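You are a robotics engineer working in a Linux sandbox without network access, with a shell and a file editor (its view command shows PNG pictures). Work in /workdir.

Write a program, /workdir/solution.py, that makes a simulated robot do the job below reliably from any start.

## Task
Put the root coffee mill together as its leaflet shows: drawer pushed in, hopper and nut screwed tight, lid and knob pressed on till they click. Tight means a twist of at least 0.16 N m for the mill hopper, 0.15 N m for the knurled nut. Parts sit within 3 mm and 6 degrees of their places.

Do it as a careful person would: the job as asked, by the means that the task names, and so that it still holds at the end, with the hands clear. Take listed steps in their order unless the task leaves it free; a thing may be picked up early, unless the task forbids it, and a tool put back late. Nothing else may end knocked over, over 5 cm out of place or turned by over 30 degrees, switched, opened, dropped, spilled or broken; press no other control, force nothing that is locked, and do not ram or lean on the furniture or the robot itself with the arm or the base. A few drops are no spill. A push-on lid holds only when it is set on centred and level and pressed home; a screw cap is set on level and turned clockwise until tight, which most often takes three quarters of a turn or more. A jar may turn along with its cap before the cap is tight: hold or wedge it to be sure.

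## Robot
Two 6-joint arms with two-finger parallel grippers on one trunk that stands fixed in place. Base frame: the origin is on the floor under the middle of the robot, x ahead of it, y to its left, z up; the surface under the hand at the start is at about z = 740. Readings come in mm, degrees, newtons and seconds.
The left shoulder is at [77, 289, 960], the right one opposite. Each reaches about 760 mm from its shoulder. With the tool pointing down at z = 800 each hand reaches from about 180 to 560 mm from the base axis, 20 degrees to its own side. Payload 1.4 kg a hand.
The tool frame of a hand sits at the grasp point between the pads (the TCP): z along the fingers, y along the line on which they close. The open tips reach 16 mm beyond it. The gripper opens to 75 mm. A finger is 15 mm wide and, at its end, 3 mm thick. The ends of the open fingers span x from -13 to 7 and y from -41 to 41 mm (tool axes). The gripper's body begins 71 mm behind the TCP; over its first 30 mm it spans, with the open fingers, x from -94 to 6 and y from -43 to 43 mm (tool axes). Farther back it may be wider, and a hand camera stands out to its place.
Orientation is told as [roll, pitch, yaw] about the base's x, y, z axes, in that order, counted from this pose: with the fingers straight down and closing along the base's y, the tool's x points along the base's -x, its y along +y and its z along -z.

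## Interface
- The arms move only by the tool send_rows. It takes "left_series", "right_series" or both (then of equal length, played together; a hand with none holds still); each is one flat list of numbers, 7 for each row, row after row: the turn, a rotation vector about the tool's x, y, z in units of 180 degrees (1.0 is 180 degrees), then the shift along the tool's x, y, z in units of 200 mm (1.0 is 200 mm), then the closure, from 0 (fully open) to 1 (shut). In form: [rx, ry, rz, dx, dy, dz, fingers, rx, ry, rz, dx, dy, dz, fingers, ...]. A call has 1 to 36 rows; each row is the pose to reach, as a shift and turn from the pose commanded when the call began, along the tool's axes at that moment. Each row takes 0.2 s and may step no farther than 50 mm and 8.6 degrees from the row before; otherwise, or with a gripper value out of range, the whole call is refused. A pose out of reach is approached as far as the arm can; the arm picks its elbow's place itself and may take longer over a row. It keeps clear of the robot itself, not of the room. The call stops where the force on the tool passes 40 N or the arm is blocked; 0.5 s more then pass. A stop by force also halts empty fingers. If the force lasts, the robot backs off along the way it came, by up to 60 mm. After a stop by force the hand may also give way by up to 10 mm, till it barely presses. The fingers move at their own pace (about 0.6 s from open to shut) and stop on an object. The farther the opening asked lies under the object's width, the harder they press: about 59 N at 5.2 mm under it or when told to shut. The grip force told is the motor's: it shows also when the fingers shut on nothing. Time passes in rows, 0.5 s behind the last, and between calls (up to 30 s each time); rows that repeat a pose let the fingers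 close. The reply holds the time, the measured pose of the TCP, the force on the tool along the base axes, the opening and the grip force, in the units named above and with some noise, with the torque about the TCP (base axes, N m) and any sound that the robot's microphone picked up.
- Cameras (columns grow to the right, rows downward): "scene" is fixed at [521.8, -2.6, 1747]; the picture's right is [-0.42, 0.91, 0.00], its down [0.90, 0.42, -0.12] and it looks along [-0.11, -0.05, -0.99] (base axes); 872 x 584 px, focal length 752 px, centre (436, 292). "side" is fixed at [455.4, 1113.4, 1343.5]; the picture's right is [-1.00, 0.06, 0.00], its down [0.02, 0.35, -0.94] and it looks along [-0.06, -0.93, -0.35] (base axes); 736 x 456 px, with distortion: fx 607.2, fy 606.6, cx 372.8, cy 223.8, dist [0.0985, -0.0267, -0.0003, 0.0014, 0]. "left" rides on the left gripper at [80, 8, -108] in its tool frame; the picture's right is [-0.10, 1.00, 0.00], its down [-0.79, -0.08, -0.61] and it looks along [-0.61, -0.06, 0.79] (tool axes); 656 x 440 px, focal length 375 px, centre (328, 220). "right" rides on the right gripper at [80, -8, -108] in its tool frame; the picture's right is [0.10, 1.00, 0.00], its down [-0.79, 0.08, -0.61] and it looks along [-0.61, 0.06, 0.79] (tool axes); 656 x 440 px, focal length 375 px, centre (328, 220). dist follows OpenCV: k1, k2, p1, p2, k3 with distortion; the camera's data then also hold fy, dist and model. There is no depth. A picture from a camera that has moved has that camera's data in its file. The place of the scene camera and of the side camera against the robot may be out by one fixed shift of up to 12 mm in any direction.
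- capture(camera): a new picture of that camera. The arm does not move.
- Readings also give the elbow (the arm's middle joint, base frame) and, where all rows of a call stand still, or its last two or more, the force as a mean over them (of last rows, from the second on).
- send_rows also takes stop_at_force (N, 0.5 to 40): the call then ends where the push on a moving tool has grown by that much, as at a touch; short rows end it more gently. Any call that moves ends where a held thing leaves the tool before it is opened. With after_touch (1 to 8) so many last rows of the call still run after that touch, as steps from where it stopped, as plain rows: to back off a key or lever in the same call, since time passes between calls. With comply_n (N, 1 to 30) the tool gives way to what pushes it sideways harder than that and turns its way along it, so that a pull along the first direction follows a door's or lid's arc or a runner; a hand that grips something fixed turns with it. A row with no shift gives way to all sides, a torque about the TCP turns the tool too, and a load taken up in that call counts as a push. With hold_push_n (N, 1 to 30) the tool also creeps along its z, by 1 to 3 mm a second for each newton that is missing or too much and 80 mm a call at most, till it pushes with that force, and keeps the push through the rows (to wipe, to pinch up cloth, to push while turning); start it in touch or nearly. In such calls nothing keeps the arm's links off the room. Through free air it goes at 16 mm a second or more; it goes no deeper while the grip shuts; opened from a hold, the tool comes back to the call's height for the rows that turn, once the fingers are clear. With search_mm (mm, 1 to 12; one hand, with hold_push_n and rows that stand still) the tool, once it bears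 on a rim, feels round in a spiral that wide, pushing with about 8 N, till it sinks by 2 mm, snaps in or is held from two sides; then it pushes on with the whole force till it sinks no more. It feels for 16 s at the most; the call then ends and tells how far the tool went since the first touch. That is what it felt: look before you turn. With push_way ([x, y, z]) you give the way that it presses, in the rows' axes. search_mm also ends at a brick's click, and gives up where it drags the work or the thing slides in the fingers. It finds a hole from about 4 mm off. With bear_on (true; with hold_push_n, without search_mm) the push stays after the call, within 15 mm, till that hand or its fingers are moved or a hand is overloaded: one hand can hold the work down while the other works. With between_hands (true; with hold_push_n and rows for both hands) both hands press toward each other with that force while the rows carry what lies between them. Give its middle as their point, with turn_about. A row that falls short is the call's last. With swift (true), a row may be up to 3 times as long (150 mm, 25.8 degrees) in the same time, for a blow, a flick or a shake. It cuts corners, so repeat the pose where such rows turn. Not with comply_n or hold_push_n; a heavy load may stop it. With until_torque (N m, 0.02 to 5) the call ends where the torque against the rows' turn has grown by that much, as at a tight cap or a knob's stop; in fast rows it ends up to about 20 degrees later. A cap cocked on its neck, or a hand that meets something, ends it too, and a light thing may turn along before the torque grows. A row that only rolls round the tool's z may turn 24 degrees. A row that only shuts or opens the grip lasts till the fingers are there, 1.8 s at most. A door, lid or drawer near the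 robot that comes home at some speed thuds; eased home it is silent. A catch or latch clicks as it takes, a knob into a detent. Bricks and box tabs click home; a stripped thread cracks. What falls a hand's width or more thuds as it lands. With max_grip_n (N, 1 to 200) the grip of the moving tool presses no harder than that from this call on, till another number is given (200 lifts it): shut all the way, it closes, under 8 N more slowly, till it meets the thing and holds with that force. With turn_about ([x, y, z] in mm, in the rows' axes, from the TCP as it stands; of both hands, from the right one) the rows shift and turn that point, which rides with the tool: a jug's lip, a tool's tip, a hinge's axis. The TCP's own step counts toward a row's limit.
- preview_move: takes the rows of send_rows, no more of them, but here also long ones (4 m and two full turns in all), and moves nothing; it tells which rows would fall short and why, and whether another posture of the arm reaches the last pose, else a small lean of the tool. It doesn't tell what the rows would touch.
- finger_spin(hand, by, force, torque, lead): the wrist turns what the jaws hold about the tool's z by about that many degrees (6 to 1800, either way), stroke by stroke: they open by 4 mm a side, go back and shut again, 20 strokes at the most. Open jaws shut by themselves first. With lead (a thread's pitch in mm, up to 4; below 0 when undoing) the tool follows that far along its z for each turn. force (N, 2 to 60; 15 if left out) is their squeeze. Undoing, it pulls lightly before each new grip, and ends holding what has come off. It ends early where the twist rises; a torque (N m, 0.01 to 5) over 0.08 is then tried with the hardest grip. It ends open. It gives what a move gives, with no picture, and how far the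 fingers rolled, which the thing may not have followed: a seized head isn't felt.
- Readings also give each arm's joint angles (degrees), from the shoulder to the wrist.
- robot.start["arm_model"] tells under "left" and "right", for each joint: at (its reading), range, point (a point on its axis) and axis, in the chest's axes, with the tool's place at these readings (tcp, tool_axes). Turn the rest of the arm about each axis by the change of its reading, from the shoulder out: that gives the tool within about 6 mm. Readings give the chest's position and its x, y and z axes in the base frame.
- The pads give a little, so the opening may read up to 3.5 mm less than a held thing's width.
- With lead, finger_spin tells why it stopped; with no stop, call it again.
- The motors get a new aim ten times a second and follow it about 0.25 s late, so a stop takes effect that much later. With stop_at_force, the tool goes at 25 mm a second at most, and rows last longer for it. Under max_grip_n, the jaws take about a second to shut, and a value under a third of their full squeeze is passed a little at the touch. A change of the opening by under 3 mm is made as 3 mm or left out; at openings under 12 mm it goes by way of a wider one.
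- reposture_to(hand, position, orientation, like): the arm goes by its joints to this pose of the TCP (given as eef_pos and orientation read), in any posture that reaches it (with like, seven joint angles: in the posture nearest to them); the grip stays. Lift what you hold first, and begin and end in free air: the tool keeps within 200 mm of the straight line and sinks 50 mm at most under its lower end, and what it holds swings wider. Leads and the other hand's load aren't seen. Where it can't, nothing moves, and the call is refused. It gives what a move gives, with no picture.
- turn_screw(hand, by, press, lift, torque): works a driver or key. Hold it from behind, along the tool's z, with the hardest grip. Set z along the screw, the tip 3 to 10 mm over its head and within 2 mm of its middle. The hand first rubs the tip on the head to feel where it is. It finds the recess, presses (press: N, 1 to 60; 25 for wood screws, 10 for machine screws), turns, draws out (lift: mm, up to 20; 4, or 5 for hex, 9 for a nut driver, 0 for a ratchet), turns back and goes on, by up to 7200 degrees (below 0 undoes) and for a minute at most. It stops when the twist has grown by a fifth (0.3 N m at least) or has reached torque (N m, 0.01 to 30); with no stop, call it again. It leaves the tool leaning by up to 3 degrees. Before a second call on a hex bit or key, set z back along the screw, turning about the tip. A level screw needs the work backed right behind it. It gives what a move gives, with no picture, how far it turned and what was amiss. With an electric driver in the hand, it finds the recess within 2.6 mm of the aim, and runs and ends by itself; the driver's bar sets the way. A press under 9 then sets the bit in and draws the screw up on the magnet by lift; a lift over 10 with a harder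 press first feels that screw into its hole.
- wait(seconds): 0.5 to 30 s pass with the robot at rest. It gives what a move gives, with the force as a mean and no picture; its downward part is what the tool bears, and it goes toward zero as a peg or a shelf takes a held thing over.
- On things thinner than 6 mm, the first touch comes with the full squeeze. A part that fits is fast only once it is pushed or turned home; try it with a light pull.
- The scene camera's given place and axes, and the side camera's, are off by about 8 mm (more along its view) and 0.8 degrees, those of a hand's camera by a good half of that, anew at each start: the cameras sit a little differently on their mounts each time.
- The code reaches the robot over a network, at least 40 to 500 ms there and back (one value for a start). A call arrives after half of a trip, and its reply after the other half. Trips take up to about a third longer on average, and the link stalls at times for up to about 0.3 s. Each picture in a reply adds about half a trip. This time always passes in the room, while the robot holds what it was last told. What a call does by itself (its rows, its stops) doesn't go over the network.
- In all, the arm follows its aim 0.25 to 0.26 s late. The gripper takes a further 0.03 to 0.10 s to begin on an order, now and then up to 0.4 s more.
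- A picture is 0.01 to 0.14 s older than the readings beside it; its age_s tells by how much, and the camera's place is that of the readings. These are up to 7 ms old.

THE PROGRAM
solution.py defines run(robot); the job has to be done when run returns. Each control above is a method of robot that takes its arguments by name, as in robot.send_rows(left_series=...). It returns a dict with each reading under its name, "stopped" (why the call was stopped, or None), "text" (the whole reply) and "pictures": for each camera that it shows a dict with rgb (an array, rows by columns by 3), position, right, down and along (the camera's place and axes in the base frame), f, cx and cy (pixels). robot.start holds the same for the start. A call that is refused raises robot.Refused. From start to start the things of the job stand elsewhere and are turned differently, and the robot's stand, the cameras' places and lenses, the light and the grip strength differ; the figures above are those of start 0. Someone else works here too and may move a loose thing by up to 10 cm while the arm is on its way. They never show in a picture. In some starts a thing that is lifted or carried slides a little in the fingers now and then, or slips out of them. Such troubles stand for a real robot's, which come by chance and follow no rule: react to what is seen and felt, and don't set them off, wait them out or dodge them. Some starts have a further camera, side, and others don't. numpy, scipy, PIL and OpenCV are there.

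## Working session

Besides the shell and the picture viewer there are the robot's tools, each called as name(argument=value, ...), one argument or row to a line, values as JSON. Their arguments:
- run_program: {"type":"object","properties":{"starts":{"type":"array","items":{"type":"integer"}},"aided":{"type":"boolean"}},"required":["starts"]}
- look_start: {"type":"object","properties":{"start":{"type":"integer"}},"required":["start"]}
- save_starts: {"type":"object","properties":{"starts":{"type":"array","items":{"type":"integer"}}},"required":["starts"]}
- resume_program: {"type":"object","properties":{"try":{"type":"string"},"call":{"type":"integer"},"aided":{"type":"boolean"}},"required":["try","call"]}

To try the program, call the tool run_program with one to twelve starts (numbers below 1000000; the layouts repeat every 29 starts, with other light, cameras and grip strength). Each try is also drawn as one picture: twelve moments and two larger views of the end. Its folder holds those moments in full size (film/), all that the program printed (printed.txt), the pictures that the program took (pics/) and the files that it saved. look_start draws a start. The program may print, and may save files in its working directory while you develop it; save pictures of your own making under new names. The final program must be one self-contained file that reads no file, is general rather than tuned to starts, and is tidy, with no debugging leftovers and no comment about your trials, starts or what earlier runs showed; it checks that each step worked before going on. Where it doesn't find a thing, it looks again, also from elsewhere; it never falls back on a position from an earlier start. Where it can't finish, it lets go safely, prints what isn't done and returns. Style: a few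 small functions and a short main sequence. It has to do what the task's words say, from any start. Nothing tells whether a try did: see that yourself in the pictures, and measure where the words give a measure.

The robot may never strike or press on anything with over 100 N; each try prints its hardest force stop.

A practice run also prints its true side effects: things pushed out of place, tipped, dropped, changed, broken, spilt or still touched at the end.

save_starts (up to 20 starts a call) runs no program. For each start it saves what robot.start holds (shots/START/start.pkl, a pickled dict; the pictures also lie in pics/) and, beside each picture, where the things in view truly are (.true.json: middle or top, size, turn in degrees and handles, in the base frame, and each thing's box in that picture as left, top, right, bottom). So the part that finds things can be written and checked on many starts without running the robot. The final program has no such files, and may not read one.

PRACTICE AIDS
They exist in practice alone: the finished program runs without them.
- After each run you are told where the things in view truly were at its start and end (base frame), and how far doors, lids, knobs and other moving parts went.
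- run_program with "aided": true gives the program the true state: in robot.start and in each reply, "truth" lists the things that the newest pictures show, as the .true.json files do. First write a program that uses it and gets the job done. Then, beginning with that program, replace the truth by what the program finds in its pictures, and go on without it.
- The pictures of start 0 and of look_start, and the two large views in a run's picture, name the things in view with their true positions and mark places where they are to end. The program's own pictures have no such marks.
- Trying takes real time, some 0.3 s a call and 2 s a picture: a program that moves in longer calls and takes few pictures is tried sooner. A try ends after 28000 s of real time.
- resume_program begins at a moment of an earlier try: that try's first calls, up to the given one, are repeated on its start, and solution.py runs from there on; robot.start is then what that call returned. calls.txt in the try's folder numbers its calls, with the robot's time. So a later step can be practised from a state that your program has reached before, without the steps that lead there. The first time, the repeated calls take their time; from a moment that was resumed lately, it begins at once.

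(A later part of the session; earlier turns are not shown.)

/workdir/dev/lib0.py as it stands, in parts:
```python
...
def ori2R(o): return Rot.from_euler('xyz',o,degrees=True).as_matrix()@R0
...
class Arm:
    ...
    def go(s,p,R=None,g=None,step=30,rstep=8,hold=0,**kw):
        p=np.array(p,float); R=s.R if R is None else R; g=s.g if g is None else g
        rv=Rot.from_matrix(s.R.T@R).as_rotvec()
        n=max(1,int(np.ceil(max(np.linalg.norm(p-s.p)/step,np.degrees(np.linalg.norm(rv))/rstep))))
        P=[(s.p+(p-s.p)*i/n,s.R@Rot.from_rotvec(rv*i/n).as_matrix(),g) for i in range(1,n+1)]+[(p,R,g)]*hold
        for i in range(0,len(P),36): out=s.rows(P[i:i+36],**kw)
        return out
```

```bash
cd /workdir; pip list 2>/dev/null | head -40; which gcc g++ cc; cat > dev/kin.py <<'E'
import numpy as np
from scipy.spatial.transform import Rotation as Rot
J=[0,1,3,4,5,6]
class Kin:
    def __init__(s,start,side):
        m=start['arm_model'][side]; c=np.array([0,0,960.])
        s.at=np.array(m['at'])[J]; s.pt=np.array(m['point'])[J]+c; s.ax=np.array(m['axis'])[J]
        s.ax/=np.linalg.norm(s.ax,axis=1)[:,None]
        s.rng=np.array(m['range'])[J]; s.p0=np.array(m['tcp'])+c; s.R0=Rot.from_matrix(np.array(m['tool_axes']).T).as_matrix()
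    def fk(s,q,jac=False):
        R=np.eye(3); t=np.zeros(3); A=[];P=[]
        for i in range(6):
            A.append(R@s.ax[i]); P.append(R@s.pt[i]+t)
            Ri=Rot.from_rotvec(s.ax[i]*np.radians(q[i]-s.at[i])).as_matrix()
            t=t+R@(s.pt[i]-Ri@s.pt[i]); R=R@Ri
        p=R@s.p0+t; Rt=R@s.R0
        if jac: return p,Rt,np.array(A),np.array(P)
        return p,Rt
E
python3 - <<'E'
import pickle,numpy as np,sys
sys.path.insert(0,'/workdir/dev')
from kin import *
np.set_printoptions(precision=2,suppress=True,linewidth=150)
for s in (0,1,17):
  d=pickle.load(open(f'/workdir/shots/{s}/start.pkl','rb'))
  for side in ('left','right'):
    k=Kin(d,side)
    p,R,A,P=k.fk([0,0,90,90,90,0],True)
    print(s,side,p,R.T.ravel()); 
    if s==0: print(np.hstack([A,P]))
E
```

```text
0 left [ 281.    300.03 1043.77] [-1. -0. -0. -0.  1. -0.  0. -0. -1.]
[[   0.      0.     -1.     60.    300.    919.1 ]
 [  -0.      1.      0.     79.95  300.    960.  ]
 [  -0.      1.      0.     79.99  300.01 1224.03]
 [  -0.      1.      0.    325.02  299.97 1284.05]
 [   1.      0.      0.    364.5   300.01 1209.99]
 [  -0.      0.      1.    325.    299.98 1174.74]]
0 right [ 281.02 -300.   1043.74] [-1. -0.  0. -0.  1. -0. -0. -0. -1.]
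[[   0.      0.      1.     60.   -300.    919.1 ]
 [   0.      1.      0.     79.99 -300.02  960.  ]
 [   0.      1.      0.     80.   -299.95 1224.04]
 [   0.      1.      0.    325.   -299.97 1284.04]
 [  -1.      0.      0.    364.46 -300.   1209.96]
 [  -0.     -0.     -1.    325.03 -300.03 1174.71]]
1 left [ 280.99  300.02 1043.75] [-1.  0.  0.  0.  1. -0. -0. -0. -1.]
1 right [ 281.01 -300.05 1043.75] [-1. -0. -0. -0.  1.  0.  0.  0. -1.]
17 left [ 281.03  300.   1043.75] [-1.  0. -0.  0.  1.  0.  0.  0. -1.]
17 right [ 281.06 -300.01 1043.7 ] [-1. -0. -0. -0.  1. -0.  0. -0. -1.]which: no gcc in (/usr/local/sbin:/usr/local/bin:/usr/sbin:/usr/bin:/sbin:/bin)
which: no g++ in (/usr/local/sbin:/usr/local/bin:/usr/sbin:/usr/bin:/sbin:/bin)
which: no cc in (/usr/local/sbin:/usr/local/bin:/usr/sbin:/usr/bin:/sbin:/bin)
```

```bash
cd /workdir; python3 - <<'E'
import json,pickle,numpy as np,collections
names=['mill drawer','burr spindle','ring burr','mill hopper','hopper lid','spacer ring','mill crank','knurled nut','crank knob']
S=collections.defaultdict(set)
for s in range(29):
    T={}
    for c in ['scene','left','right','side']:
        d=json.load(open(f'/workdir/shots/{s}/pics/000_{c}.true.json'))
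        for t in d['things']: T[t['name']]=t
    for n in T:
        if n in names+['spindle block']: S[n].add((tuple(T[n]['size']),T[n]['tilt'],tuple(T[n]['foot_top_z'])))
    print(f'{s:2d}',' | '.join(f"{n.split()[-1][:4]} {np.hypot(T[n]['centre'][0]-60,T[n]['centre'][1]-300):.0f}/{np.hypot(T[n]['centre'][0]-60,T[n]['centre'][1]+300):.0f}" for n in names))
for n in S: print(n,S[n])
E
python3 -c "import torch" ; python3 -c "import matplotlib; print('mpl')"; python3 -c "import sklearn"; python3 -c "import mujoco"; python3 --version
```

```text
 0 draw 433/572 | spin 575/338 | burr 681/567 | hopp 682/646 | lid 499/417 | ring 449/498 | cran 377/435 | nut 479/280 | knob 557/658
 1 draw 301/560 | spin 666/512 | burr 481/691 | hopp 665/640 | lid 467/320 | ring 567/402 | cran 448/444 | nut 428/588 | knob 564/689
 2 draw 538/757 | spin 662/495 | burr 436/587 | hopp 352/553 | lid 408/439 | ring 698/561 | cran 633/383 | nut 542/660 | knob 494/403
 3 draw 561/641 | spin 753/437 | burr 678/379 | hopp 688/665 | lid 663/263 | ring 421/365 | cran 552/250 | nut 501/421 | knob 511/525
 4 draw 366/504 | spin 645/638 | burr 694/493 | hopp 578/768 | lid 576/450 | ring 439/332 | cran 455/420 | nut 445/762 | knob 439/687
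 5 draw 532/581 | spin 619/348 | burr 502/278 | hopp 704/645 | lid 529/431 | ring 778/394 | cran 693/357 | nut 695/588 | knob 595/269
 6 draw 716/667 | spin 640/387 | burr 655/317 | hopp 736/578 | lid 499/535 | ring 521/395 | cran 493/319 | nut 407/392 | knob 592/610
 7 draw 590/392 | spin 703/415 | burr 565/572 | hopp 658/673 | lid 672/303 | ring 740/639 | cran 488/629 | nut 400/349 | knob 445/528
 8 draw 495/601 | spin 578/393 | burr 748/425 | hopp 726/647 | lid 428/417 | ring 644/330 | cran 467/507 | nut 641/684 | knob 566/715
 9 draw 526/609 | spin 598/343 | burr 384/583 | hopp 638/737 | lid 441/436 | ring 542/414 | cran 696/484 | nut 516/500 | knob 452/678
10 draw 242/699 | spin 388/602 | burr 251/781 | hopp 432/866 | lid 483/504 | ring 245/510 | cran 327/475 | nut 360/839 | knob 464/762
11 draw 226/775 | spin 469/698 | burr 151/586 | hopp 342/833 | lid 246/608 | ring 383/660 | cran 306/514 | nut 552/962 | knob 432/881
12 draw 461/430 | spin 639/528 | burr 504/671 | hopp 333/536 | lid 529/301 | ring 733/609 | cran 593/407 | nut 363/650 | knob 343/378
13 draw 529/647 | spin 572/353 | burr 663/379 | hopp 643/695 | lid 413/415 | ring 583/242 | cran 455/244 | nut 519/396 | knob 679/597
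14 draw 769/608 | spin 626/387 | burr 546/329 | hopp 772/493 | lid 464/263 | ring 452/505 | cran 464/631 | nut 695/648 | knob 550/403
15 draw 357/824 | spin 549/699 | burr 460/677 | hopp 368/667 | lid 317/521 | ring 484/533 | cran 524/933 | nut 283/687 | knob 596/910
16 draw 508/550 | spin 723/424 | burr 732/661 | hopp 700/543 | lid 443/239 | ring 696/467 | cran 582/303 | nut 366/493 | knob 397/566
17 draw 463/786 | spin 280/646 | burr 412/688 | hopp 423/953 | lid 240/777 | ring 277/748 | cran 322/491 | nut 346/845 | knob 522/936
18 draw 621/673 | spin 707/363 | burr 517/467 | hopp 796/725 | lid 746/500 | ring 473/228 | cran 521/374 | nut 551/597 | knob 420/504
19 draw 460/610 | spin 590/745 | burr 604/912 | hopp 560/968 | lid 323/710 | ring 415/528 | cran 432/846 | nut 449/928 | knob 366/815
20 draw 517/562 | spin 649/357 | burr 711/280 | hopp 640/638 | lid 500/224 | ring 424/231 | cran 393/504 | nut 730/692 | knob 486/398
21 draw 385/483 | spin 674/418 | burr 542/181 | hopp 616/609 | lid 634/265 | ring 493/386 | cran 499/505 | nut 690/511 | knob 392/367
22 draw 417/559 | spin 752/572 | burr 524/620 | hopp 646/691 | lid 627/450 | ring 535/333 | cran 491/389 | nut 665/799 | knob 534/499
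23 draw 451/453 | spin 618/345 | burr 650/214 | hopp 618/641 | lid 479/251 | ring 501/361 | cran 471/622 | nut 690/565 | knob 539/548
24 draw 529/510 | spin 664/298 | burr 491/296 | hopp 379/400 | lid 710/443 | ring 438/304 | cran 418/256 | nut 498/630 | knob 379/315
25 draw 560/635 | spin 704/349 | burr 496/379 | hopp 533/505 | lid 606/296 | ring 429/375 | cran 725/260 | nut 653/577 | knob 426/582
26 draw 567/569 | spin 626/353 | burr 441/349 | hopp 714/614 | lid 739/436 | ring 626/406 | cran 406/499 | nut 498/474 | knob 625/683
27 draw 490/289 | spin 731/381 | burr 540/163 | hopp 584/598 | lid 717/449 | ring 681/576 | cran 402/402 | nut 496/454 | knob 413/639
28 draw 653/662 | spin 700/368 | burr 748/484 | hopp 765/664 | lid 524/610 | ring 606/335 | cran 490/310 | nut 751/540 | knob 547/446
mill drawer {((58.0, 98.0, 36.0), 0, (740.0, 776.0))}
burr spindle {((25.0, 25.0, 103.0), 0, (742.0, 845.0))}
ring burr {((38.0, 38.0, 16.0), 0, (740.0, 756.0))}
spacer ring {((22.0, 22.0, 9.0), 0, (740.0, 749.0))}
mill crank {((84.0, 20.0, 26.0), 0, (740.0, 765.0))}
mill hopper {((58.0, 58.0, 50.0), 0, (740.0, 790.0))}
hopper lid {((58.0, 58.0, 18.0), 0, (740.0, 758.0))}
knurled nut {((25.0, 25.0, 17.0), 0, (740.0, 757.0))}
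crank knob {((25.0, 25.0, 29.0), 0, (740.0, 769.0))}
spindle block {((56.0, 56.0, 17.0), 0, (740.0, 757.0))}
Python 3.13.15Traceback (most recent call last):
  File "<string>", line 1, in <module>
    import torch
ModuleNotFoundError: No module named 'torch'
Traceback (most recent call last):
  File "<string>", line 1, in <module>
    import matplotlib; print('mpl')
    ^^^^^^^^^^^^^^^^^
ModuleNotFoundError: No module named 'matplotlib'
Traceback (most recent call last):
  File "<string>", line 1, in <module>
    import sklearn
ModuleNotFoundError: No module named 'sklearn'
```

```bash
cd /workdir; df -h . | tail -1; cat > dev/log.py <<'E'


import pickle as _pk, time as _time
class _Log:
    def __init__(s, robot):
        s._r = robot; s.start = robot.start; s.Refused = robot.Refused; s.n = 0
        s._f = open('log.pkl', 'wb'); s._put('start', {}, robot.start)
    def _put(s, name, kw, out):
        o = dict(out)
        o['pictures'] = {c: {k: (v if k != 'rgb' else cv2.imencode('.png', np.ascontiguousarray(v[..., ::-1]))[1].tobytes()) for k, v in p.items()} for c, p in out.get('pictures', {}).items()}
        _pk.dump((name, kw, o), s._f); s._f.flush()
    def __getattr__(s, name):
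        fn = getattr(s._r, name)
        def call(**kw):
            out = fn(**kw); s.n += 1; s._put(name, kw, out); return out
        return call
_run = run
def run(robot):
    return _run(_Log(robot))
E
cat > dev/rd.py <<'E'
import pickle,cv2,numpy as np,glob
np.set_printoptions(precision=2,suppress=True,linewidth=170)
def load(run,img=True):
    p=glob.glob(f'/workdir/runs/{run:03d}_*')[0] if isinstance(run,int) else run
    f=open(p+'/log.pkl','rb'); L=[]
    while True:
        try: n,kw,o=pickle.load(f)
        except EOFError: break
        for c,pc in o.get('pictures',{}).items():
            if img: pc['rgb']=np.ascontiguousarray(cv2.imdecode(np.frombuffer(pc['rgb'],np.uint8),1)[...,::-1])
        L.append((n,kw,o))
    return L
def sheet(ims,cols,path='/tmp/a.png',scale=1,bgr=False):
    h=max(i.shape[0] for i in ims); w=max(i.shape[1] for i in ims)
    rows=(len(ims)+cols-1)//cols; S=np.zeros((h*rows,w*cols,3),np.uint8)
    for k,i in enumerate(ims): S[k//cols*h:k//cols*h+i.shape[0],k%cols*w:k%cols*w+i.shape[1]]=i
    if scale!=1: S=cv2.resize(S,None,fx=scale,fy=scale,interpolation=cv2.INTER_AREA if scale<1 else cv2.INTER_CUBIC)
    cv2.imwrite(path,S if bgr else S[...,::-1])
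E
cat >> dev/lib0.py <<'E'
BASE={'left':np.array([60.,300,960]),'right':np.array([60.,-300,960])}
def ik(side,p,R):
    w=p-R@[44,0,166.2]*[1,1,1]-BASE[side]
    az=np.arctan2(w[1],w[0]); e=np.array([np.cos(az),np.sin(az),0]); n=np.array([-e[1],e[0],0])
    z=R[:,2]; sw=z@n; u=z-sw*n; u/=np.linalg.norm(u)
    j=w-74.1*u; r=j@e-20; h=j[2]; d=np.hypot(r,h); l1,l2=264,np.hypot(245,60)
    if d>l1+l2: return None
    b=np.arccos((d*d-l1*l1-l2*l2)/(2*l1*l2))
    q2=np.degrees(np.arctan2(r,h)-np.arctan2(l2*np.sin(b),l1+l2*np.cos(b))); q3=np.degrees(b)+13.76
    q4=180-q2-q3-np.degrees(np.arctan2(u@e,-u[2]))
    a5=np.cross(u,n)
    q6=np.degrees(np.arctan2(R[:,1]@a5,R[:,0]@-a5))
    return np.array([np.degrees(az),q2,q3,q4,np.degrees(np.arcsin(sw)),q6])
def pose(side,p,pitch,dyaw=0):
    az=np.degrees(np.arctan2(*(np.array(p)-BASE[side])[1::-1]))
    return ori2R([0,-pitch,az+dyaw])
E
python3 - <<'E'
import sys; sys.path.insert(0,'/workdir/dev')
from lib0 import *
from rd import *
d=pickle.load(open('/workdir/shots/0/start.pkl','rb'))
for s in ('left','right'):
    print(ik(s,np.array(d[s+'_eef_pos']),ori2R(d[s+'_orientation'])),d[s+'_joint angles'])
print(ik('right',np.array([391.9,-149.0,1000.4]),ori2R([-0.7,-18.5,-39.1])),[26.2, 18.2, 0.0, 77.8, 76.8, 107.1, 64.3])
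E
cat dev/lib0.py > solution.py; cat >> solution.py <<'E'
def run(robot):
    a=Arm(robot,'right'); b=Arm(robot,'left')
    b.go([250,450,1000])
    T={t['name']:t for t in robot.start['truth']}
    def look(p,pitch,dy=0,up=True):
        R=pose('right',p,pitch,dy); p=np.array(p,float)
        q=ik('right',p,R)
        if q is None or abs(q[3])>88: print('no',p,pitch,dy); return
        if up: 
            a.go([a.p[0],a.p[1],max(a.p[2],900)]); a.go([p[0],p[1],max(900,p[2])],R)
        a.go(p,R,hold=1); robot.capture(camera='right')
    for n,h,pit,dy in (('knurled nut',30,0,0),('knurled nut',25,35,0),('burr spindle',30,0,60),('hopper lid',30,5,30),('hopper lid',30,35,30),('mill crank',30,5,0),('mill crank',30,30,30),('spacer ring',35,15,0),('spacer ring',35,35,0),('mill drawer',35,35,0),('crank knob',60,50,0),('mill hopper',45,50,10),('ring burr',110,30,10)):
        c=T[n]['centre']; look([c[0],c[1],T[n]['foot_top_z'][1]+h],pit,dy)
    for p,pit,dy in (([500,-95,870],15,0),([500,-95,870],30,-50),([500,-95,870],20,50),([440,-40,850],30,-60),([430,-100,880],10,-30)):
        look(p,pit,dy)
    a.go([a.p[0],a.p[1],950])
    a.go([250,-450,1000],ori2R([0,0,0]))
    robot.capture(camera='scene'); robot.capture(camera='side')
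E
cat dev/log.py >> solution.py
```

```text
/dev/vda        252G  1.6G   80G   2% /
[-32.05  16.93  81.9   80.92  -0.79 -31.45] [32.1, 17.0, 0.0, 81.9, 80.9, 89.2, 31.5]
[27.79 10.63 82.57 85.42 -0.38 27.58] [27.8, 10.6, 0.0, 82.6, 85.4, 90.4, 27.5]
[ 26.17  18.2   77.67  76.83 -17.05  64.28] [26.2, 18.2, 0.0, 77.8, 76.8, 107.1, 64.3]
```

run_program(
  starts=[0],
  aided=true,
)

```text
start 0: the program ran to its end; ended at 87 s after 77 calls; force stops 0; side effects: none; picture: runs/005_start0/film.png
truly, at the start (base frame, mm): mill drawer middle [452.0, 117.0, 758.0], turned -143.0 degrees; burr spindle middle [376.0, -180.0, 794.0], turned -166.0 degrees; ring burr middle [597.0, -118.0, 748.0], turned 80.0 degrees; spacer ring middle [425.0, 39.0, 744.0], turned -42.0 degrees; mill crank middle [332.0, 39.0, 753.0], turned 14.0 degrees; mill hopper middle [651.0, -40.0, 765.0], turned -172.0 degrees; hopper lid middle [403.0, -62.0, 749.0], turned -170.0 degrees; knurled nut middle [280.0, -126.0, 748.0], turned 88.0 degrees; crank knob middle [581.0, 102.0, 754.0], turned -159.0 degrees; spindle block middle [376.0, -180.0, 748.0], turned -166.0 degrees; roof peg middle [181.0, -380.0, 760.0], turned -135.0 degrees; peg block middle [164.0, -397.0, 751.0], turned -135.0 degrees; coffee mill leaflet middle [665.0, -279.0, 873.0], turned -131.0 degrees; vent cowl middle [206.0, -475.0, 755.0], turned -135.0 degrees; root coffee carton middle [627.0, 278.0, 750.0], turned -38.0 degrees
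truly, at the end (base frame, mm): mill drawer middle [452.0, 117.0, 758.0], turned -143.0 degrees; burr spindle middle [376.0, -180.0, 794.0], turned -166.0 degrees; ring burr middle [597.0, -118.0, 748.0], turned 80.0 degrees; spacer ring middle [425.0, 39.0, 744.0], turned -42.0 degrees; mill crank middle [332.0, 39.0, 753.0], turned 14.0 degrees; mill hopper middle [651.0, -40.0, 765.0], turned -172.0 degrees; hopper lid middle [403.0, -62.0, 749.0], turned -170.0 degrees; knurled nut middle [280.0, -126.0, 748.0], turned 88.0 degrees; crank knob middle [581.0, 102.0, 754.0], turned -159.0 degrees; vent cowl middle [206.0, -475.0, 755.0], turned -135.0 degrees; roof peg middle [181.0, -380.0, 760.0], turned -135.0 degrees; peg block middle [164.0, -397.0, 751.0], turned -135.0 degrees; spindle block middle [376.0, -180.0, 748.0], turned -166.0 degrees
truly, parts that move: yellow mailer right inner wall turns from 90 (shut) to 0 (open) degrees: 0 at the start, 0 to 0 on the way, 0 at the end; yellow mailer right wall top turns from 90 (shut) to 0 (open) degrees: 0 at the start, 0 to 0 on the way, 0 at the end; yellow mailer right outer wall turns from 90 (shut) to 0 (open) degrees: -0 at the start, -0 to -0 on the way, -0 at the end; yellow mailer right front ear turns from 90 (shut) to 0 (open) degrees: -0 at the start, -0 to -0 on the way, -0 at the end; yellow mailer right back ear turns from 90 (shut) to 0 (open) degrees: 0 at the start, 0 to 0 on the way, 0 at the end; yellow mailer right lid wing turns from 90 (shut) to 0 (open) degrees: 0 at the start, 0 to 0 on the way, 0 at the end
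```

```bash
cd /workdir; cat runs/005_start0/printed.txt | head; python3 - <<'E'
import sys; sys.path.insert(0,'/workdir/dev')
from rd import *
L=load(5)
P=[o['pictures']['right'] for n,k,o in L[1:] if 'right' in o['pictures']]
print(len(P), L[-1][2].keys())
ims=[cv2.resize(p['rgb'][0:260,190:470][::-1,::-1],None,fx=1.5,fy=1.5,interpolation=cv2.INTER_CUBIC) for p in P[:12]]
sheet(ims,4)
E
```

```text
18 dict_keys(['stopped', 'text', 'taken', 'truth', 'pictures'])
```

View /tmp/a.png

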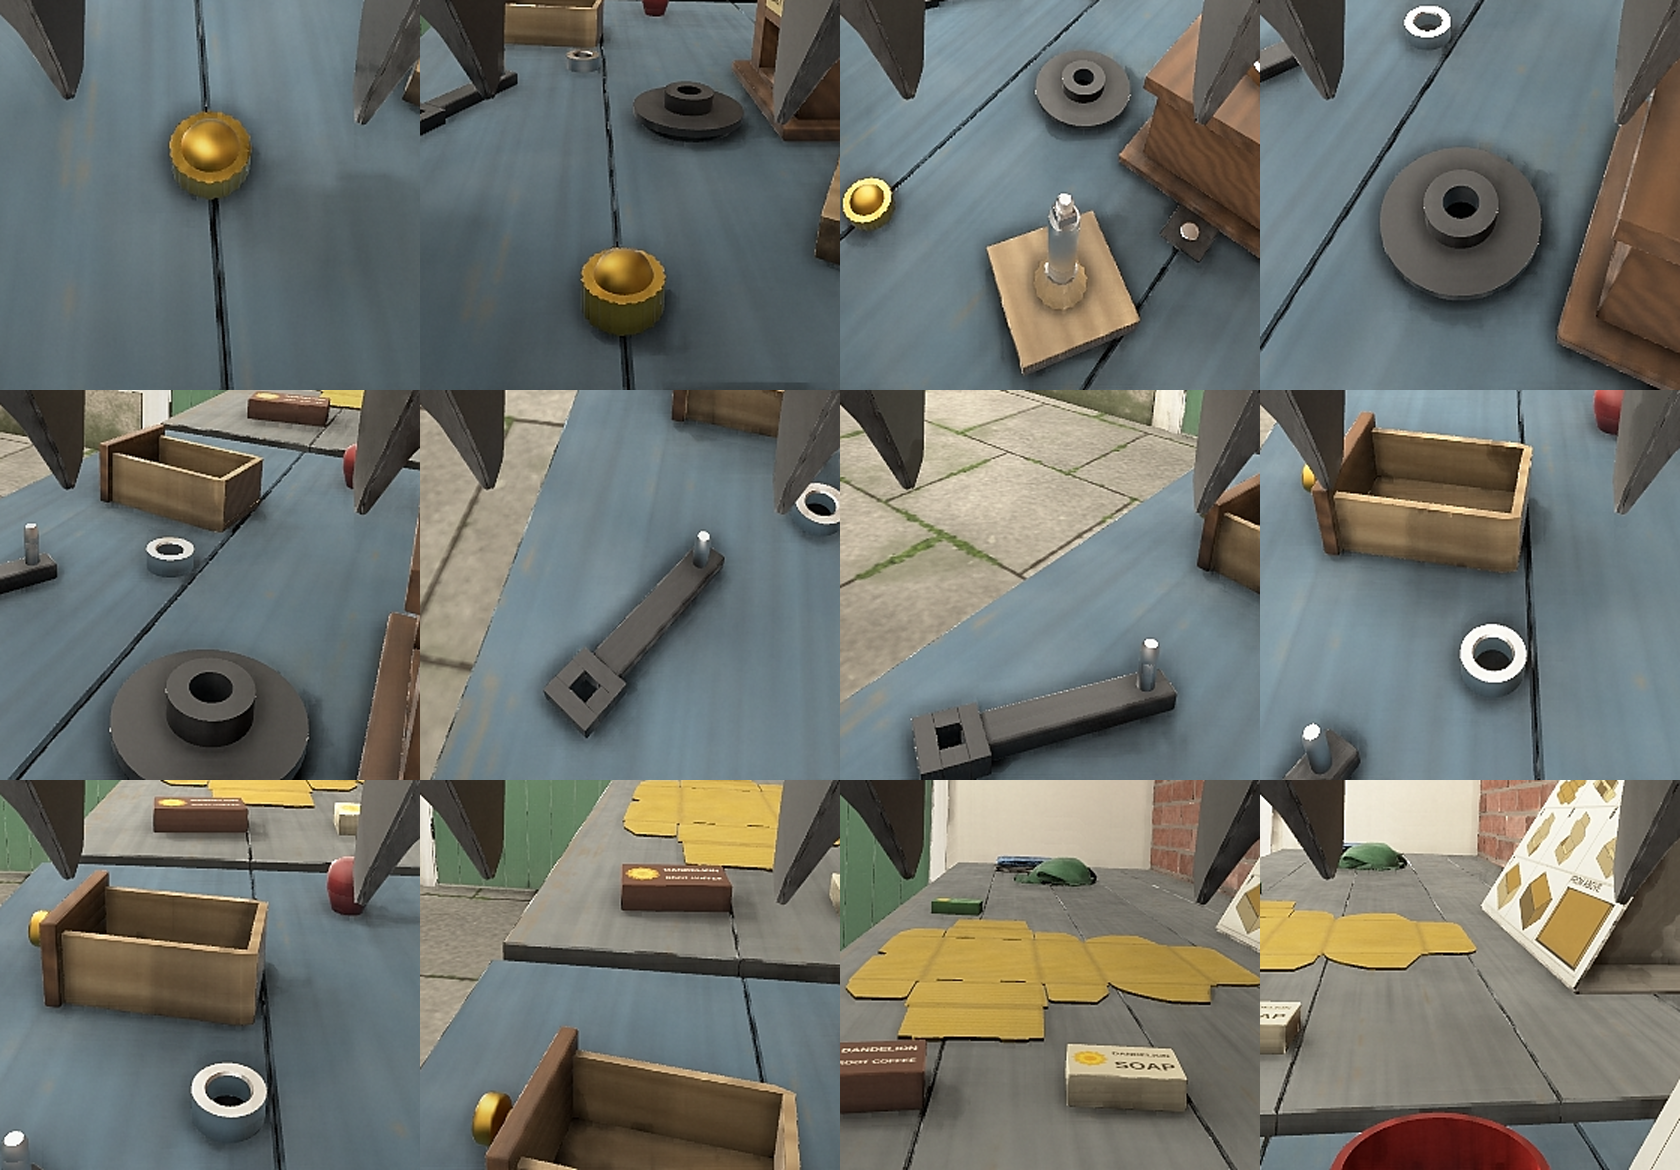

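```bash
cd /workdir; python3 - <<'E'
import sys; sys.path.insert(0,'/workdir/dev')
from rd import *
L=load(5)
P=[o['pictures']['right'] for n,k,o in L[1:] if 'right' in o['pictures']]
ims=[cv2.resize(p['rgb'][0:330,60:600][::-1,::-1],None,fx=1.5,fy=1.5,interpolation=cv2.INTER_CUBIC) for p in P[12:18]]
sheet(ims,2)
E
```

```text
(no output)
```

View /tmp/a.png

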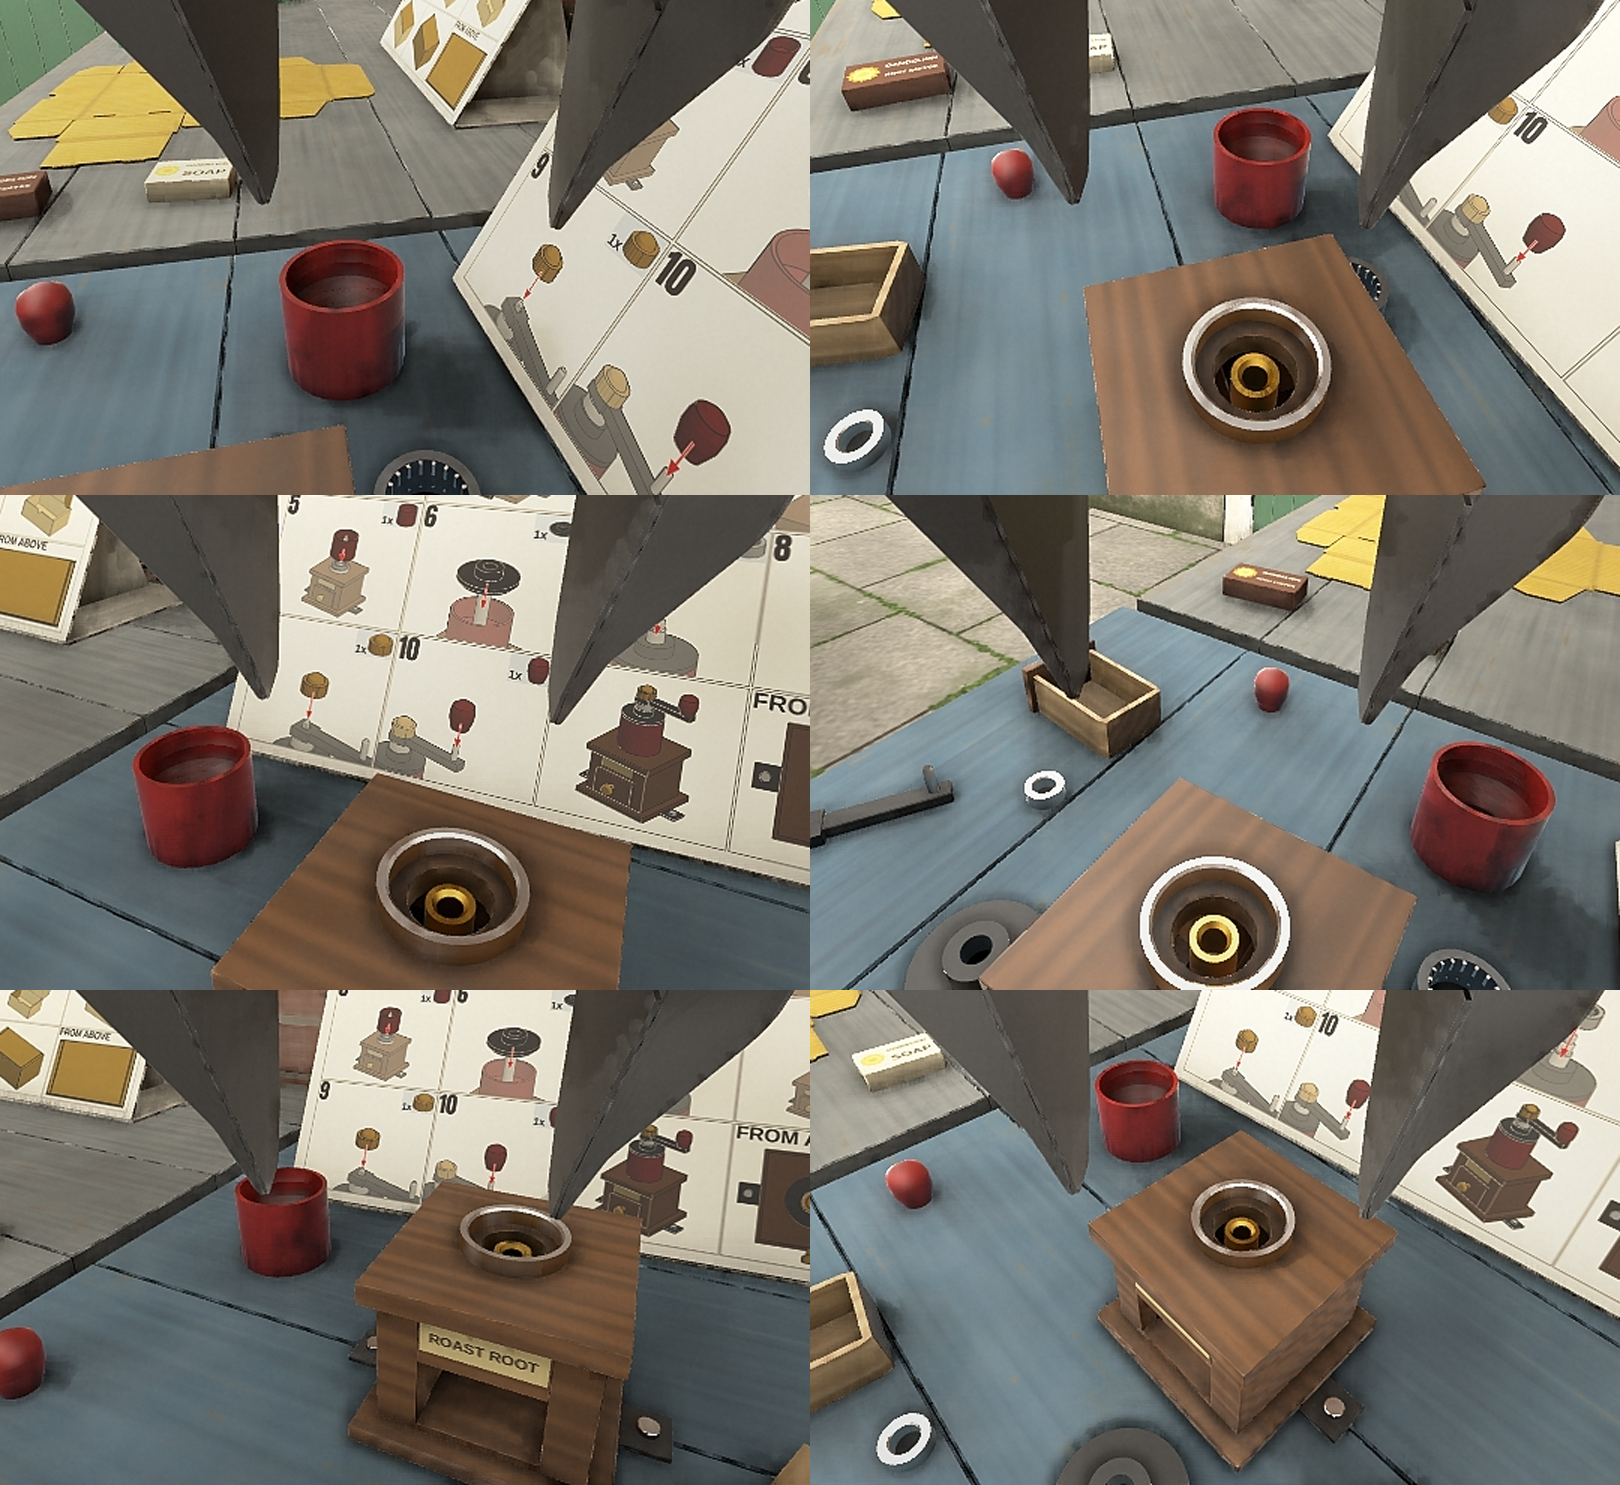

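```bash
cd /workdir; cat > dev/vis.py <<'E'
import numpy as np, cv2
from scipy.spatial.transform import Rotation as Rot
from scipy.ndimage import map_coordinates

def frame(p=(0,0,0), R=np.eye(3)):
    T=np.eye(4); T[:3,:3]=R; T[:3,3]=p; return T
def turn(v): return Rot.from_rotvec(np.radians(v)).as_matrix()
def upright(x,y,z=740,yaw=0): return frame((x,y,z),turn([0,0,yaw]))
def put(T,P): return np.asarray(P)@T[:3,:3].T+T[:3,3]
inv=np.linalg.inv

class Shape:
    """boxes (x0,x1,y0,y1,z0,z1); rings (z0,z1,r0,r1,hole,sharp[,x]); sharp bits: 1 bottom, 2 top, 4 hole top"""
    def __init__(s,boxes=(),rings=(),lines=()):
        s.boxes=np.array(boxes,float).reshape(-1,6)
        s.rings=np.array([tuple(r)+(0,)*(7-len(r)) for r in rings],float).reshape(-1,7)
        s.lines=lines
    def hides(s,P,eye,shrink=.12):
        D=eye-P; D=np.where(abs(D)<1e-6,1e-6,D); hid=np.zeros(len(P),bool)
        for b in s.boxes:
            a=(b[::2]+shrink-P)/D; c=(b[1::2]-shrink-P)/D
            hid|=np.maximum(np.minimum(a,c).max(1),0)<np.minimum(np.maximum(a,c).min(1),1)
        for z0,z1,r0,r1,hole,_,x in s.rings:
            n=int(abs(r1-r0)/1.5)+1
            for i in range(n):
                za,zb=z0+(z1-z0)*i/n,z0+(z1-z0)*(i+1)/n; r=min(r0+(r1-r0)*i/n,r0+(r1-r0)*(i+1)/n)
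                a=(za+shrink*(i==0)-P[:,2])/D[:,2]; c=(zb-shrink*(i==n-1)-P[:,2])/D[:,2]
                t0=np.maximum(np.minimum(a,c),0); t1=np.minimum(np.maximum(a,c),1)
                Q=P[:,:2]-[x,0]; d=D[:,:2]
                tm=np.clip(-(Q*d).sum(1)/(d*d).sum(1),t0,np.maximum(t0,t1))
                rad=lambda t:np.linalg.norm(Q+d*t[:,None],axis=1)
                hid|=(t0<t1)&(rad(tm)<r-shrink)&(np.maximum(rad(t0),rad(t1))>hole+shrink)
        return hid
    def inside(s,P):
        r=np.zeros(len(P),bool)
        for b in s.boxes: r|=((P>b[::2])&(P<b[1::2])).all(1)
        return r
    def samples(s,eye,step,counts=None):
        P=[];T=[];C=[];keep=[]
        def cnt(L):
            n=counts[len(C)] if counts is not None else max(2,int(L/step)); C.append(n); return (np.arange(n)+.5)/n
        def line(a,b):
            a=np.array(a,float);b=np.array(b,float);L=np.linalg.norm(b-a); u=cnt(L)
            P.append(a+u[:,None]*(b-a)); T.append(np.tile((b-a)/max(L,1e-9),(len(u),1))); keep.append(np.ones(len(u),bool))
        for b in s.boxes:
            b=b.reshape(3,2)
            for k in range(3):
                i,j=(k+1)%3,(k+2)%3
                for u in b[i]:
                    for v in b[j]:
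                        e=np.zeros((2,3)); e[:,k]=b[k]; e[:,i]=u; e[:,j]=v; line(*e)
                        if counts is None:
                            n=sum(s.inside(P[-1]+.05*(su*np.eye(3)[i]+sv*np.eye(3)[j])).astype(int) for su in(-1,1) for sv in(-1,1))
                            keep[-1]=n%2==1
        for a,b in s.lines: line(a,b)
        for z0,z1,r0,r1,hole,sharp,x in s.rings:
            for bit,r,z in((1,r0,z0),(2,r1,z1),(4,hole,z1)):
                if int(sharp)&bit:
                    a=cnt(2*np.pi*r)*2*np.pi
                    P.append(np.c_[x+r*np.cos(a),r*np.sin(a),a*0+z]); T.append(np.c_[-np.sin(a),np.cos(a),a*0]); keep.append(a>-1)
            d=np.hypot(eye[0]-x,eye[1]); c=(r0+(r1-r0)/(z1-z0)*(eye[2]-z0))/d
            for sg in(-1,1):
                a=np.arctan2(eye[1],eye[0]-x)+sg*np.arccos(np.clip(c,-1,1))
                line([x+r0*np.cos(a),r0*np.sin(a),z0],[x+r1*np.cos(a),r1*np.sin(a),z1]); keep[-1]&=abs(c)<1
        return np.vstack(P),np.vstack(T),C,np.hstack(keep)

class View:
    def __init__(s,pic):
        s.rgb=pic['rgb']; s.f=pic['f']; s.c=np.array([pic['cx'],pic['cy']])-.5
        s.T=frame(pic['position'],Rot.from_matrix(np.array([pic['right'],pic['down'],pic['along']]).T).as_matrix())
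        g=cv2.GaussianBlur(np.sqrt(s.rgb.astype(np.float32)+8),(0,0),.7)
        s.gx=cv2.Scharr(g,-1,1,0)/32; s.gy=cv2.Scharr(g,-1,0,1)/32
    def px(s,Pc): return Pc[...,:2]/Pc[...,2:]*s.f+s.c
    def across(s,uv,n,off):
        x=(uv[:,:1]+n[:,:1]*off).astype(np.float32); y=(uv[:,1:]+n[:,1:]*off).astype(np.float32)
        gx=cv2.remap(s.gx,x,y,1); gy=cv2.remap(s.gy,x,y,1); nx=n[:,0,None,None]; ny=n[:,1,None,None]
        a=np.linalg.norm(gx*nx+gy*ny,axis=2); b=np.linalg.norm(gx*ny-gy*nx,axis=2)
        return np.maximum(a-b,0),a
    def outline(s,Pc,Tc):
        uv=s.px(Pc); t=s.px(Pc+.1*Tc)-uv; t/=np.linalg.norm(t,axis=1)[:,None]+1e-12
        return uv,np.c_[t[:,1],-t[:,0]]
    def match(s,uv,n,w):
        off=np.arange(-w-1,w+1.01,.5); o,a=s.across(uv,n,off)
        pk=np.zeros_like(a); pk[:,1:-1]=(a[:,1:-1]>=a[:,:-2])&(a[:,1:-1]>a[:,2:])
        sc=pk*o/(o+.25)*np.exp(-.5*(off/(.6*w))**2); k=np.clip(sc.argmax(1),1,len(off)-2); i=np.arange(len(k))
        l,c,r=a[i,k-1],a[i,k],a[i,k+1]
        d=off[k]+.25*(r-l)/np.maximum(2*c-l-r,1e-6)*(pk[i,k]>0)
        return d,pk[i,k]*o[i,k]**2/(o[i,k]**2+.12**2)
def draw(rgb,uv,col=(0,255,0),k=1):
    for u in uv:
        x,y=int(round((u[0]+.5)*k-.5)),int(round((u[1]+.5)*k-.5))
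        if 0<=x<rgb.shape[1] and 0<=y<rgb.shape[0]: rgb[y,x]=col
E
cat > dev/geo.py <<'E'
from vis import *
G=dict(
 tw=54,td=54,tz=82,tt=8, bw=54,bd=54,bz=8, ww=44,wd=44, ow=26,oz=44, cr=24,ci=20,cz=90, br=8,bi=4.2,bt=74, lw=26,lz0=49,lz1=66,
 lid_r=29,lid_z0=5,lid_z1=8,lid_hub=12,lid_hole=6,lid_h=18,lid_sk=25,
 sp_r=11,sp_i=6.3,sp_h=9, nut_r=12.3,nut_h=11.5,
 hop_r=29,hop_i=26,hop_h=50, bur_r=19,bur_i=14,bur_h=16,
 cr_w=10,cr_h=8,cr_q=4.5,cr_aw=7,cr_ah=7,cr_a0=0.5,cr_l=74,cr_px=68,cr_pr=3,cr_pz=25,
 dr_w=25,dr_b=-49,dr_f=27,dr_h=32,dr_t=3,dr_fw=29,dr_f1=33,dr_fh=36,
 bl_w=28,bl_h=17, s_r=5.5,s_z=86,s_q=4,s_qz=95,s_tr=3,s_tz=105,s_cr=12.5,s_cz=30,s_cr1=6.5,
 k0=8.5,k1=11,k2=12.5,k3=11.5,k4=8.5,k5=4.5)
def shapes(g):
    g=type('g',(),g); S={}
    S['mill']=Shape([(-g.td,g.td,-g.tw,g.tw,g.tz-g.tt,g.tz),(-g.bd,g.bd,-g.bw,g.bw,0,g.bz),
        (-g.wd,g.wd,-g.ww,-g.ow,g.bz,g.tz-g.tt),(-g.wd,g.wd,g.ow,g.ww,g.bz,g.tz-g.tt),(-g.wd,g.wd,-g.ow,g.ow,g.oz,g.tz-g.tt),(-g.wd,-g.wd+5,-g.ow,g.ow,g.bz,g.oz)],
        [(g.tz,g.cz,g.cr,g.cr,g.ci,6)],
        [((g.wd+.5,-g.lw,g.lz0),(g.wd+.5,g.lw,g.lz0))]+[((g.wd+.5,y,g.lz0),(g.wd+.5,y,g.lz0+10)) for y in(-g.lw,g.lw)])
    S['hopper lid']=Shape(rings=[(0,g.lid_z0,g.lid_sk,g.lid_sk,0,0),(g.lid_z0,g.lid_z1,g.lid_r,g.lid_r,g.lid_hole,3),(g.lid_z1,g.lid_h,g.lid_hub,g.lid_hub,g.lid_hole,7)])
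    S['spacer ring']=Shape(rings=[(0,g.sp_h,g.sp_r,g.sp_r,g.sp_i,7)])
    S['knurled nut']=Shape(rings=[(0,g.nut_h,g.nut_r,g.nut_r,0,3),(g.nut_h,g.nut_h+3,8.3,6,0,0),(g.nut_h+3,17,6,1,0,0)])
    S['mill hopper']=Shape(rings=[(0,g.hop_h,g.hop_r,g.hop_r,g.hop_i,7)])
    S['ring burr']=Shape(rings=[(0,g.bur_h,g.bur_r,g.bur_r,g.bur_i,7)])
    w,q=g.cr_w,g.cr_q
    S['mill crank']=Shape([(-w,-q,-w,w,0,g.cr_h),(q,w,-w,w,0,g.cr_h),(-q,q,-w,-q,0,g.cr_h),(-q,q,q,w,0,g.cr_h),(w,g.cr_l,-g.cr_aw,g.cr_aw,g.cr_a0,g.cr_ah)],[(g.cr_ah,g.cr_pz,g.cr_pr,g.cr_pr,0,2,g.cr_px)])
    w,t=g.dr_w,g.dr_t
    S['mill drawer']=Shape([(g.dr_b,g.dr_f,-w,-w+t,0,g.dr_h),(g.dr_b,g.dr_f,w-t,w,0,g.dr_h),(g.dr_b,g.dr_b+t,-w+t,w-t,0,g.dr_h),(g.dr_f,g.dr_f1,-g.dr_fw,g.dr_fw,0,g.dr_fh)])
    S['spindle block']=Shape([(-g.bl_w,g.bl_w,-g.bl_w,g.bl_w,0,g.bl_h)])
    S['burr spindle']=Shape([(-g.s_q,g.s_q,-g.s_q,g.s_q,g.s_z,g.s_qz)],[(g.bl_h,g.s_cz,g.s_cr,g.s_cr1,0,1),(g.s_cz,g.s_z,g.s_r,g.s_r,0,2),(g.s_qz,g.s_tz,g.s_tr,g.s_tr,0,2)])
    S['crank knob']=Shape(rings=[(0,9,g.k0,g.k1,0,1),(9,18,g.k1,g.k2,0,0),(18,23,g.k2,g.k3,0,0),(23,27,g.k3,g.k4,0,0),(27,29,g.k4,g.k5,0,0)])
    return S
def truth_pose(t):
    x,y,_=t['centre']; T=upright(x,y,t['foot_top_z'][0]-(2 if t['name']=='burr spindle' else 0),t['yaw'])
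    if t['name']=='mill crank': T=T@frame((-32,0,0))
    if t['name']=='mill drawer': T=T@upright(0,0,0,-90)
    return T
def points(view,Tcam,items,step=2):
    out=[]; eye=Tcam[:3,3]
    for sh,T in items:
        P,Tn,C,keep=sh.samples(put(inv(T),eye),step); W=put(T,P)
        for s2,T2 in items: keep&=~s2.hides(put(inv(T2),W),put(inv(T2),eye))
        Pc=put(inv(Tcam),W); uv=view.px(Pc); h,w=view.rgb.shape[:2]
        keep&=(Pc[:,2]>30)&(uv>3).all(1)&(uv<[w-4,h-4]).all(1)
        out.append((W[keep],Tn[keep]@T[:3,:3].T,C,keep))
    return out
E
cat > /tmp/t.py <<'E'
import sys; sys.path.insert(0,'/workdir/dev')
from rd import *; from geo import *
L=load(5); S=shapes(G)
TR={t['name']:truth_pose(t) for t in L[0][2]['truth'] if t['name'] in S}
v=View(L[-2][2]['pictures']['scene'])
d=v.T[:3,:3]@np.r_[(np.array([371,318])-v.c)/v.f,1]; print(v.T[:3,3]+d*(830-v.T[2,3])/d[2])
TR['mill']=upright(497,-97,740,127)
P=[o['pictures']['right'] for n,k,o in L[1:] if 'right' in o['pictures']]
ims=[]
for v in [v,View(P[17]),View(P[16]),View(P[2])]:
    im=v.rgb.copy()
    for W,*_ in points(v,v.T,[(S[n],T) for n,T in TR.items()],1): draw(im,v.px(put(inv(v.T),W)))
    ims.append(im if im.shape[0]<500 else im[100:540,100:756])
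sheet(ims,2)
E
python3 /tmp/t.py
```

```text
[ 486.55 -106.04  830.  ]
```

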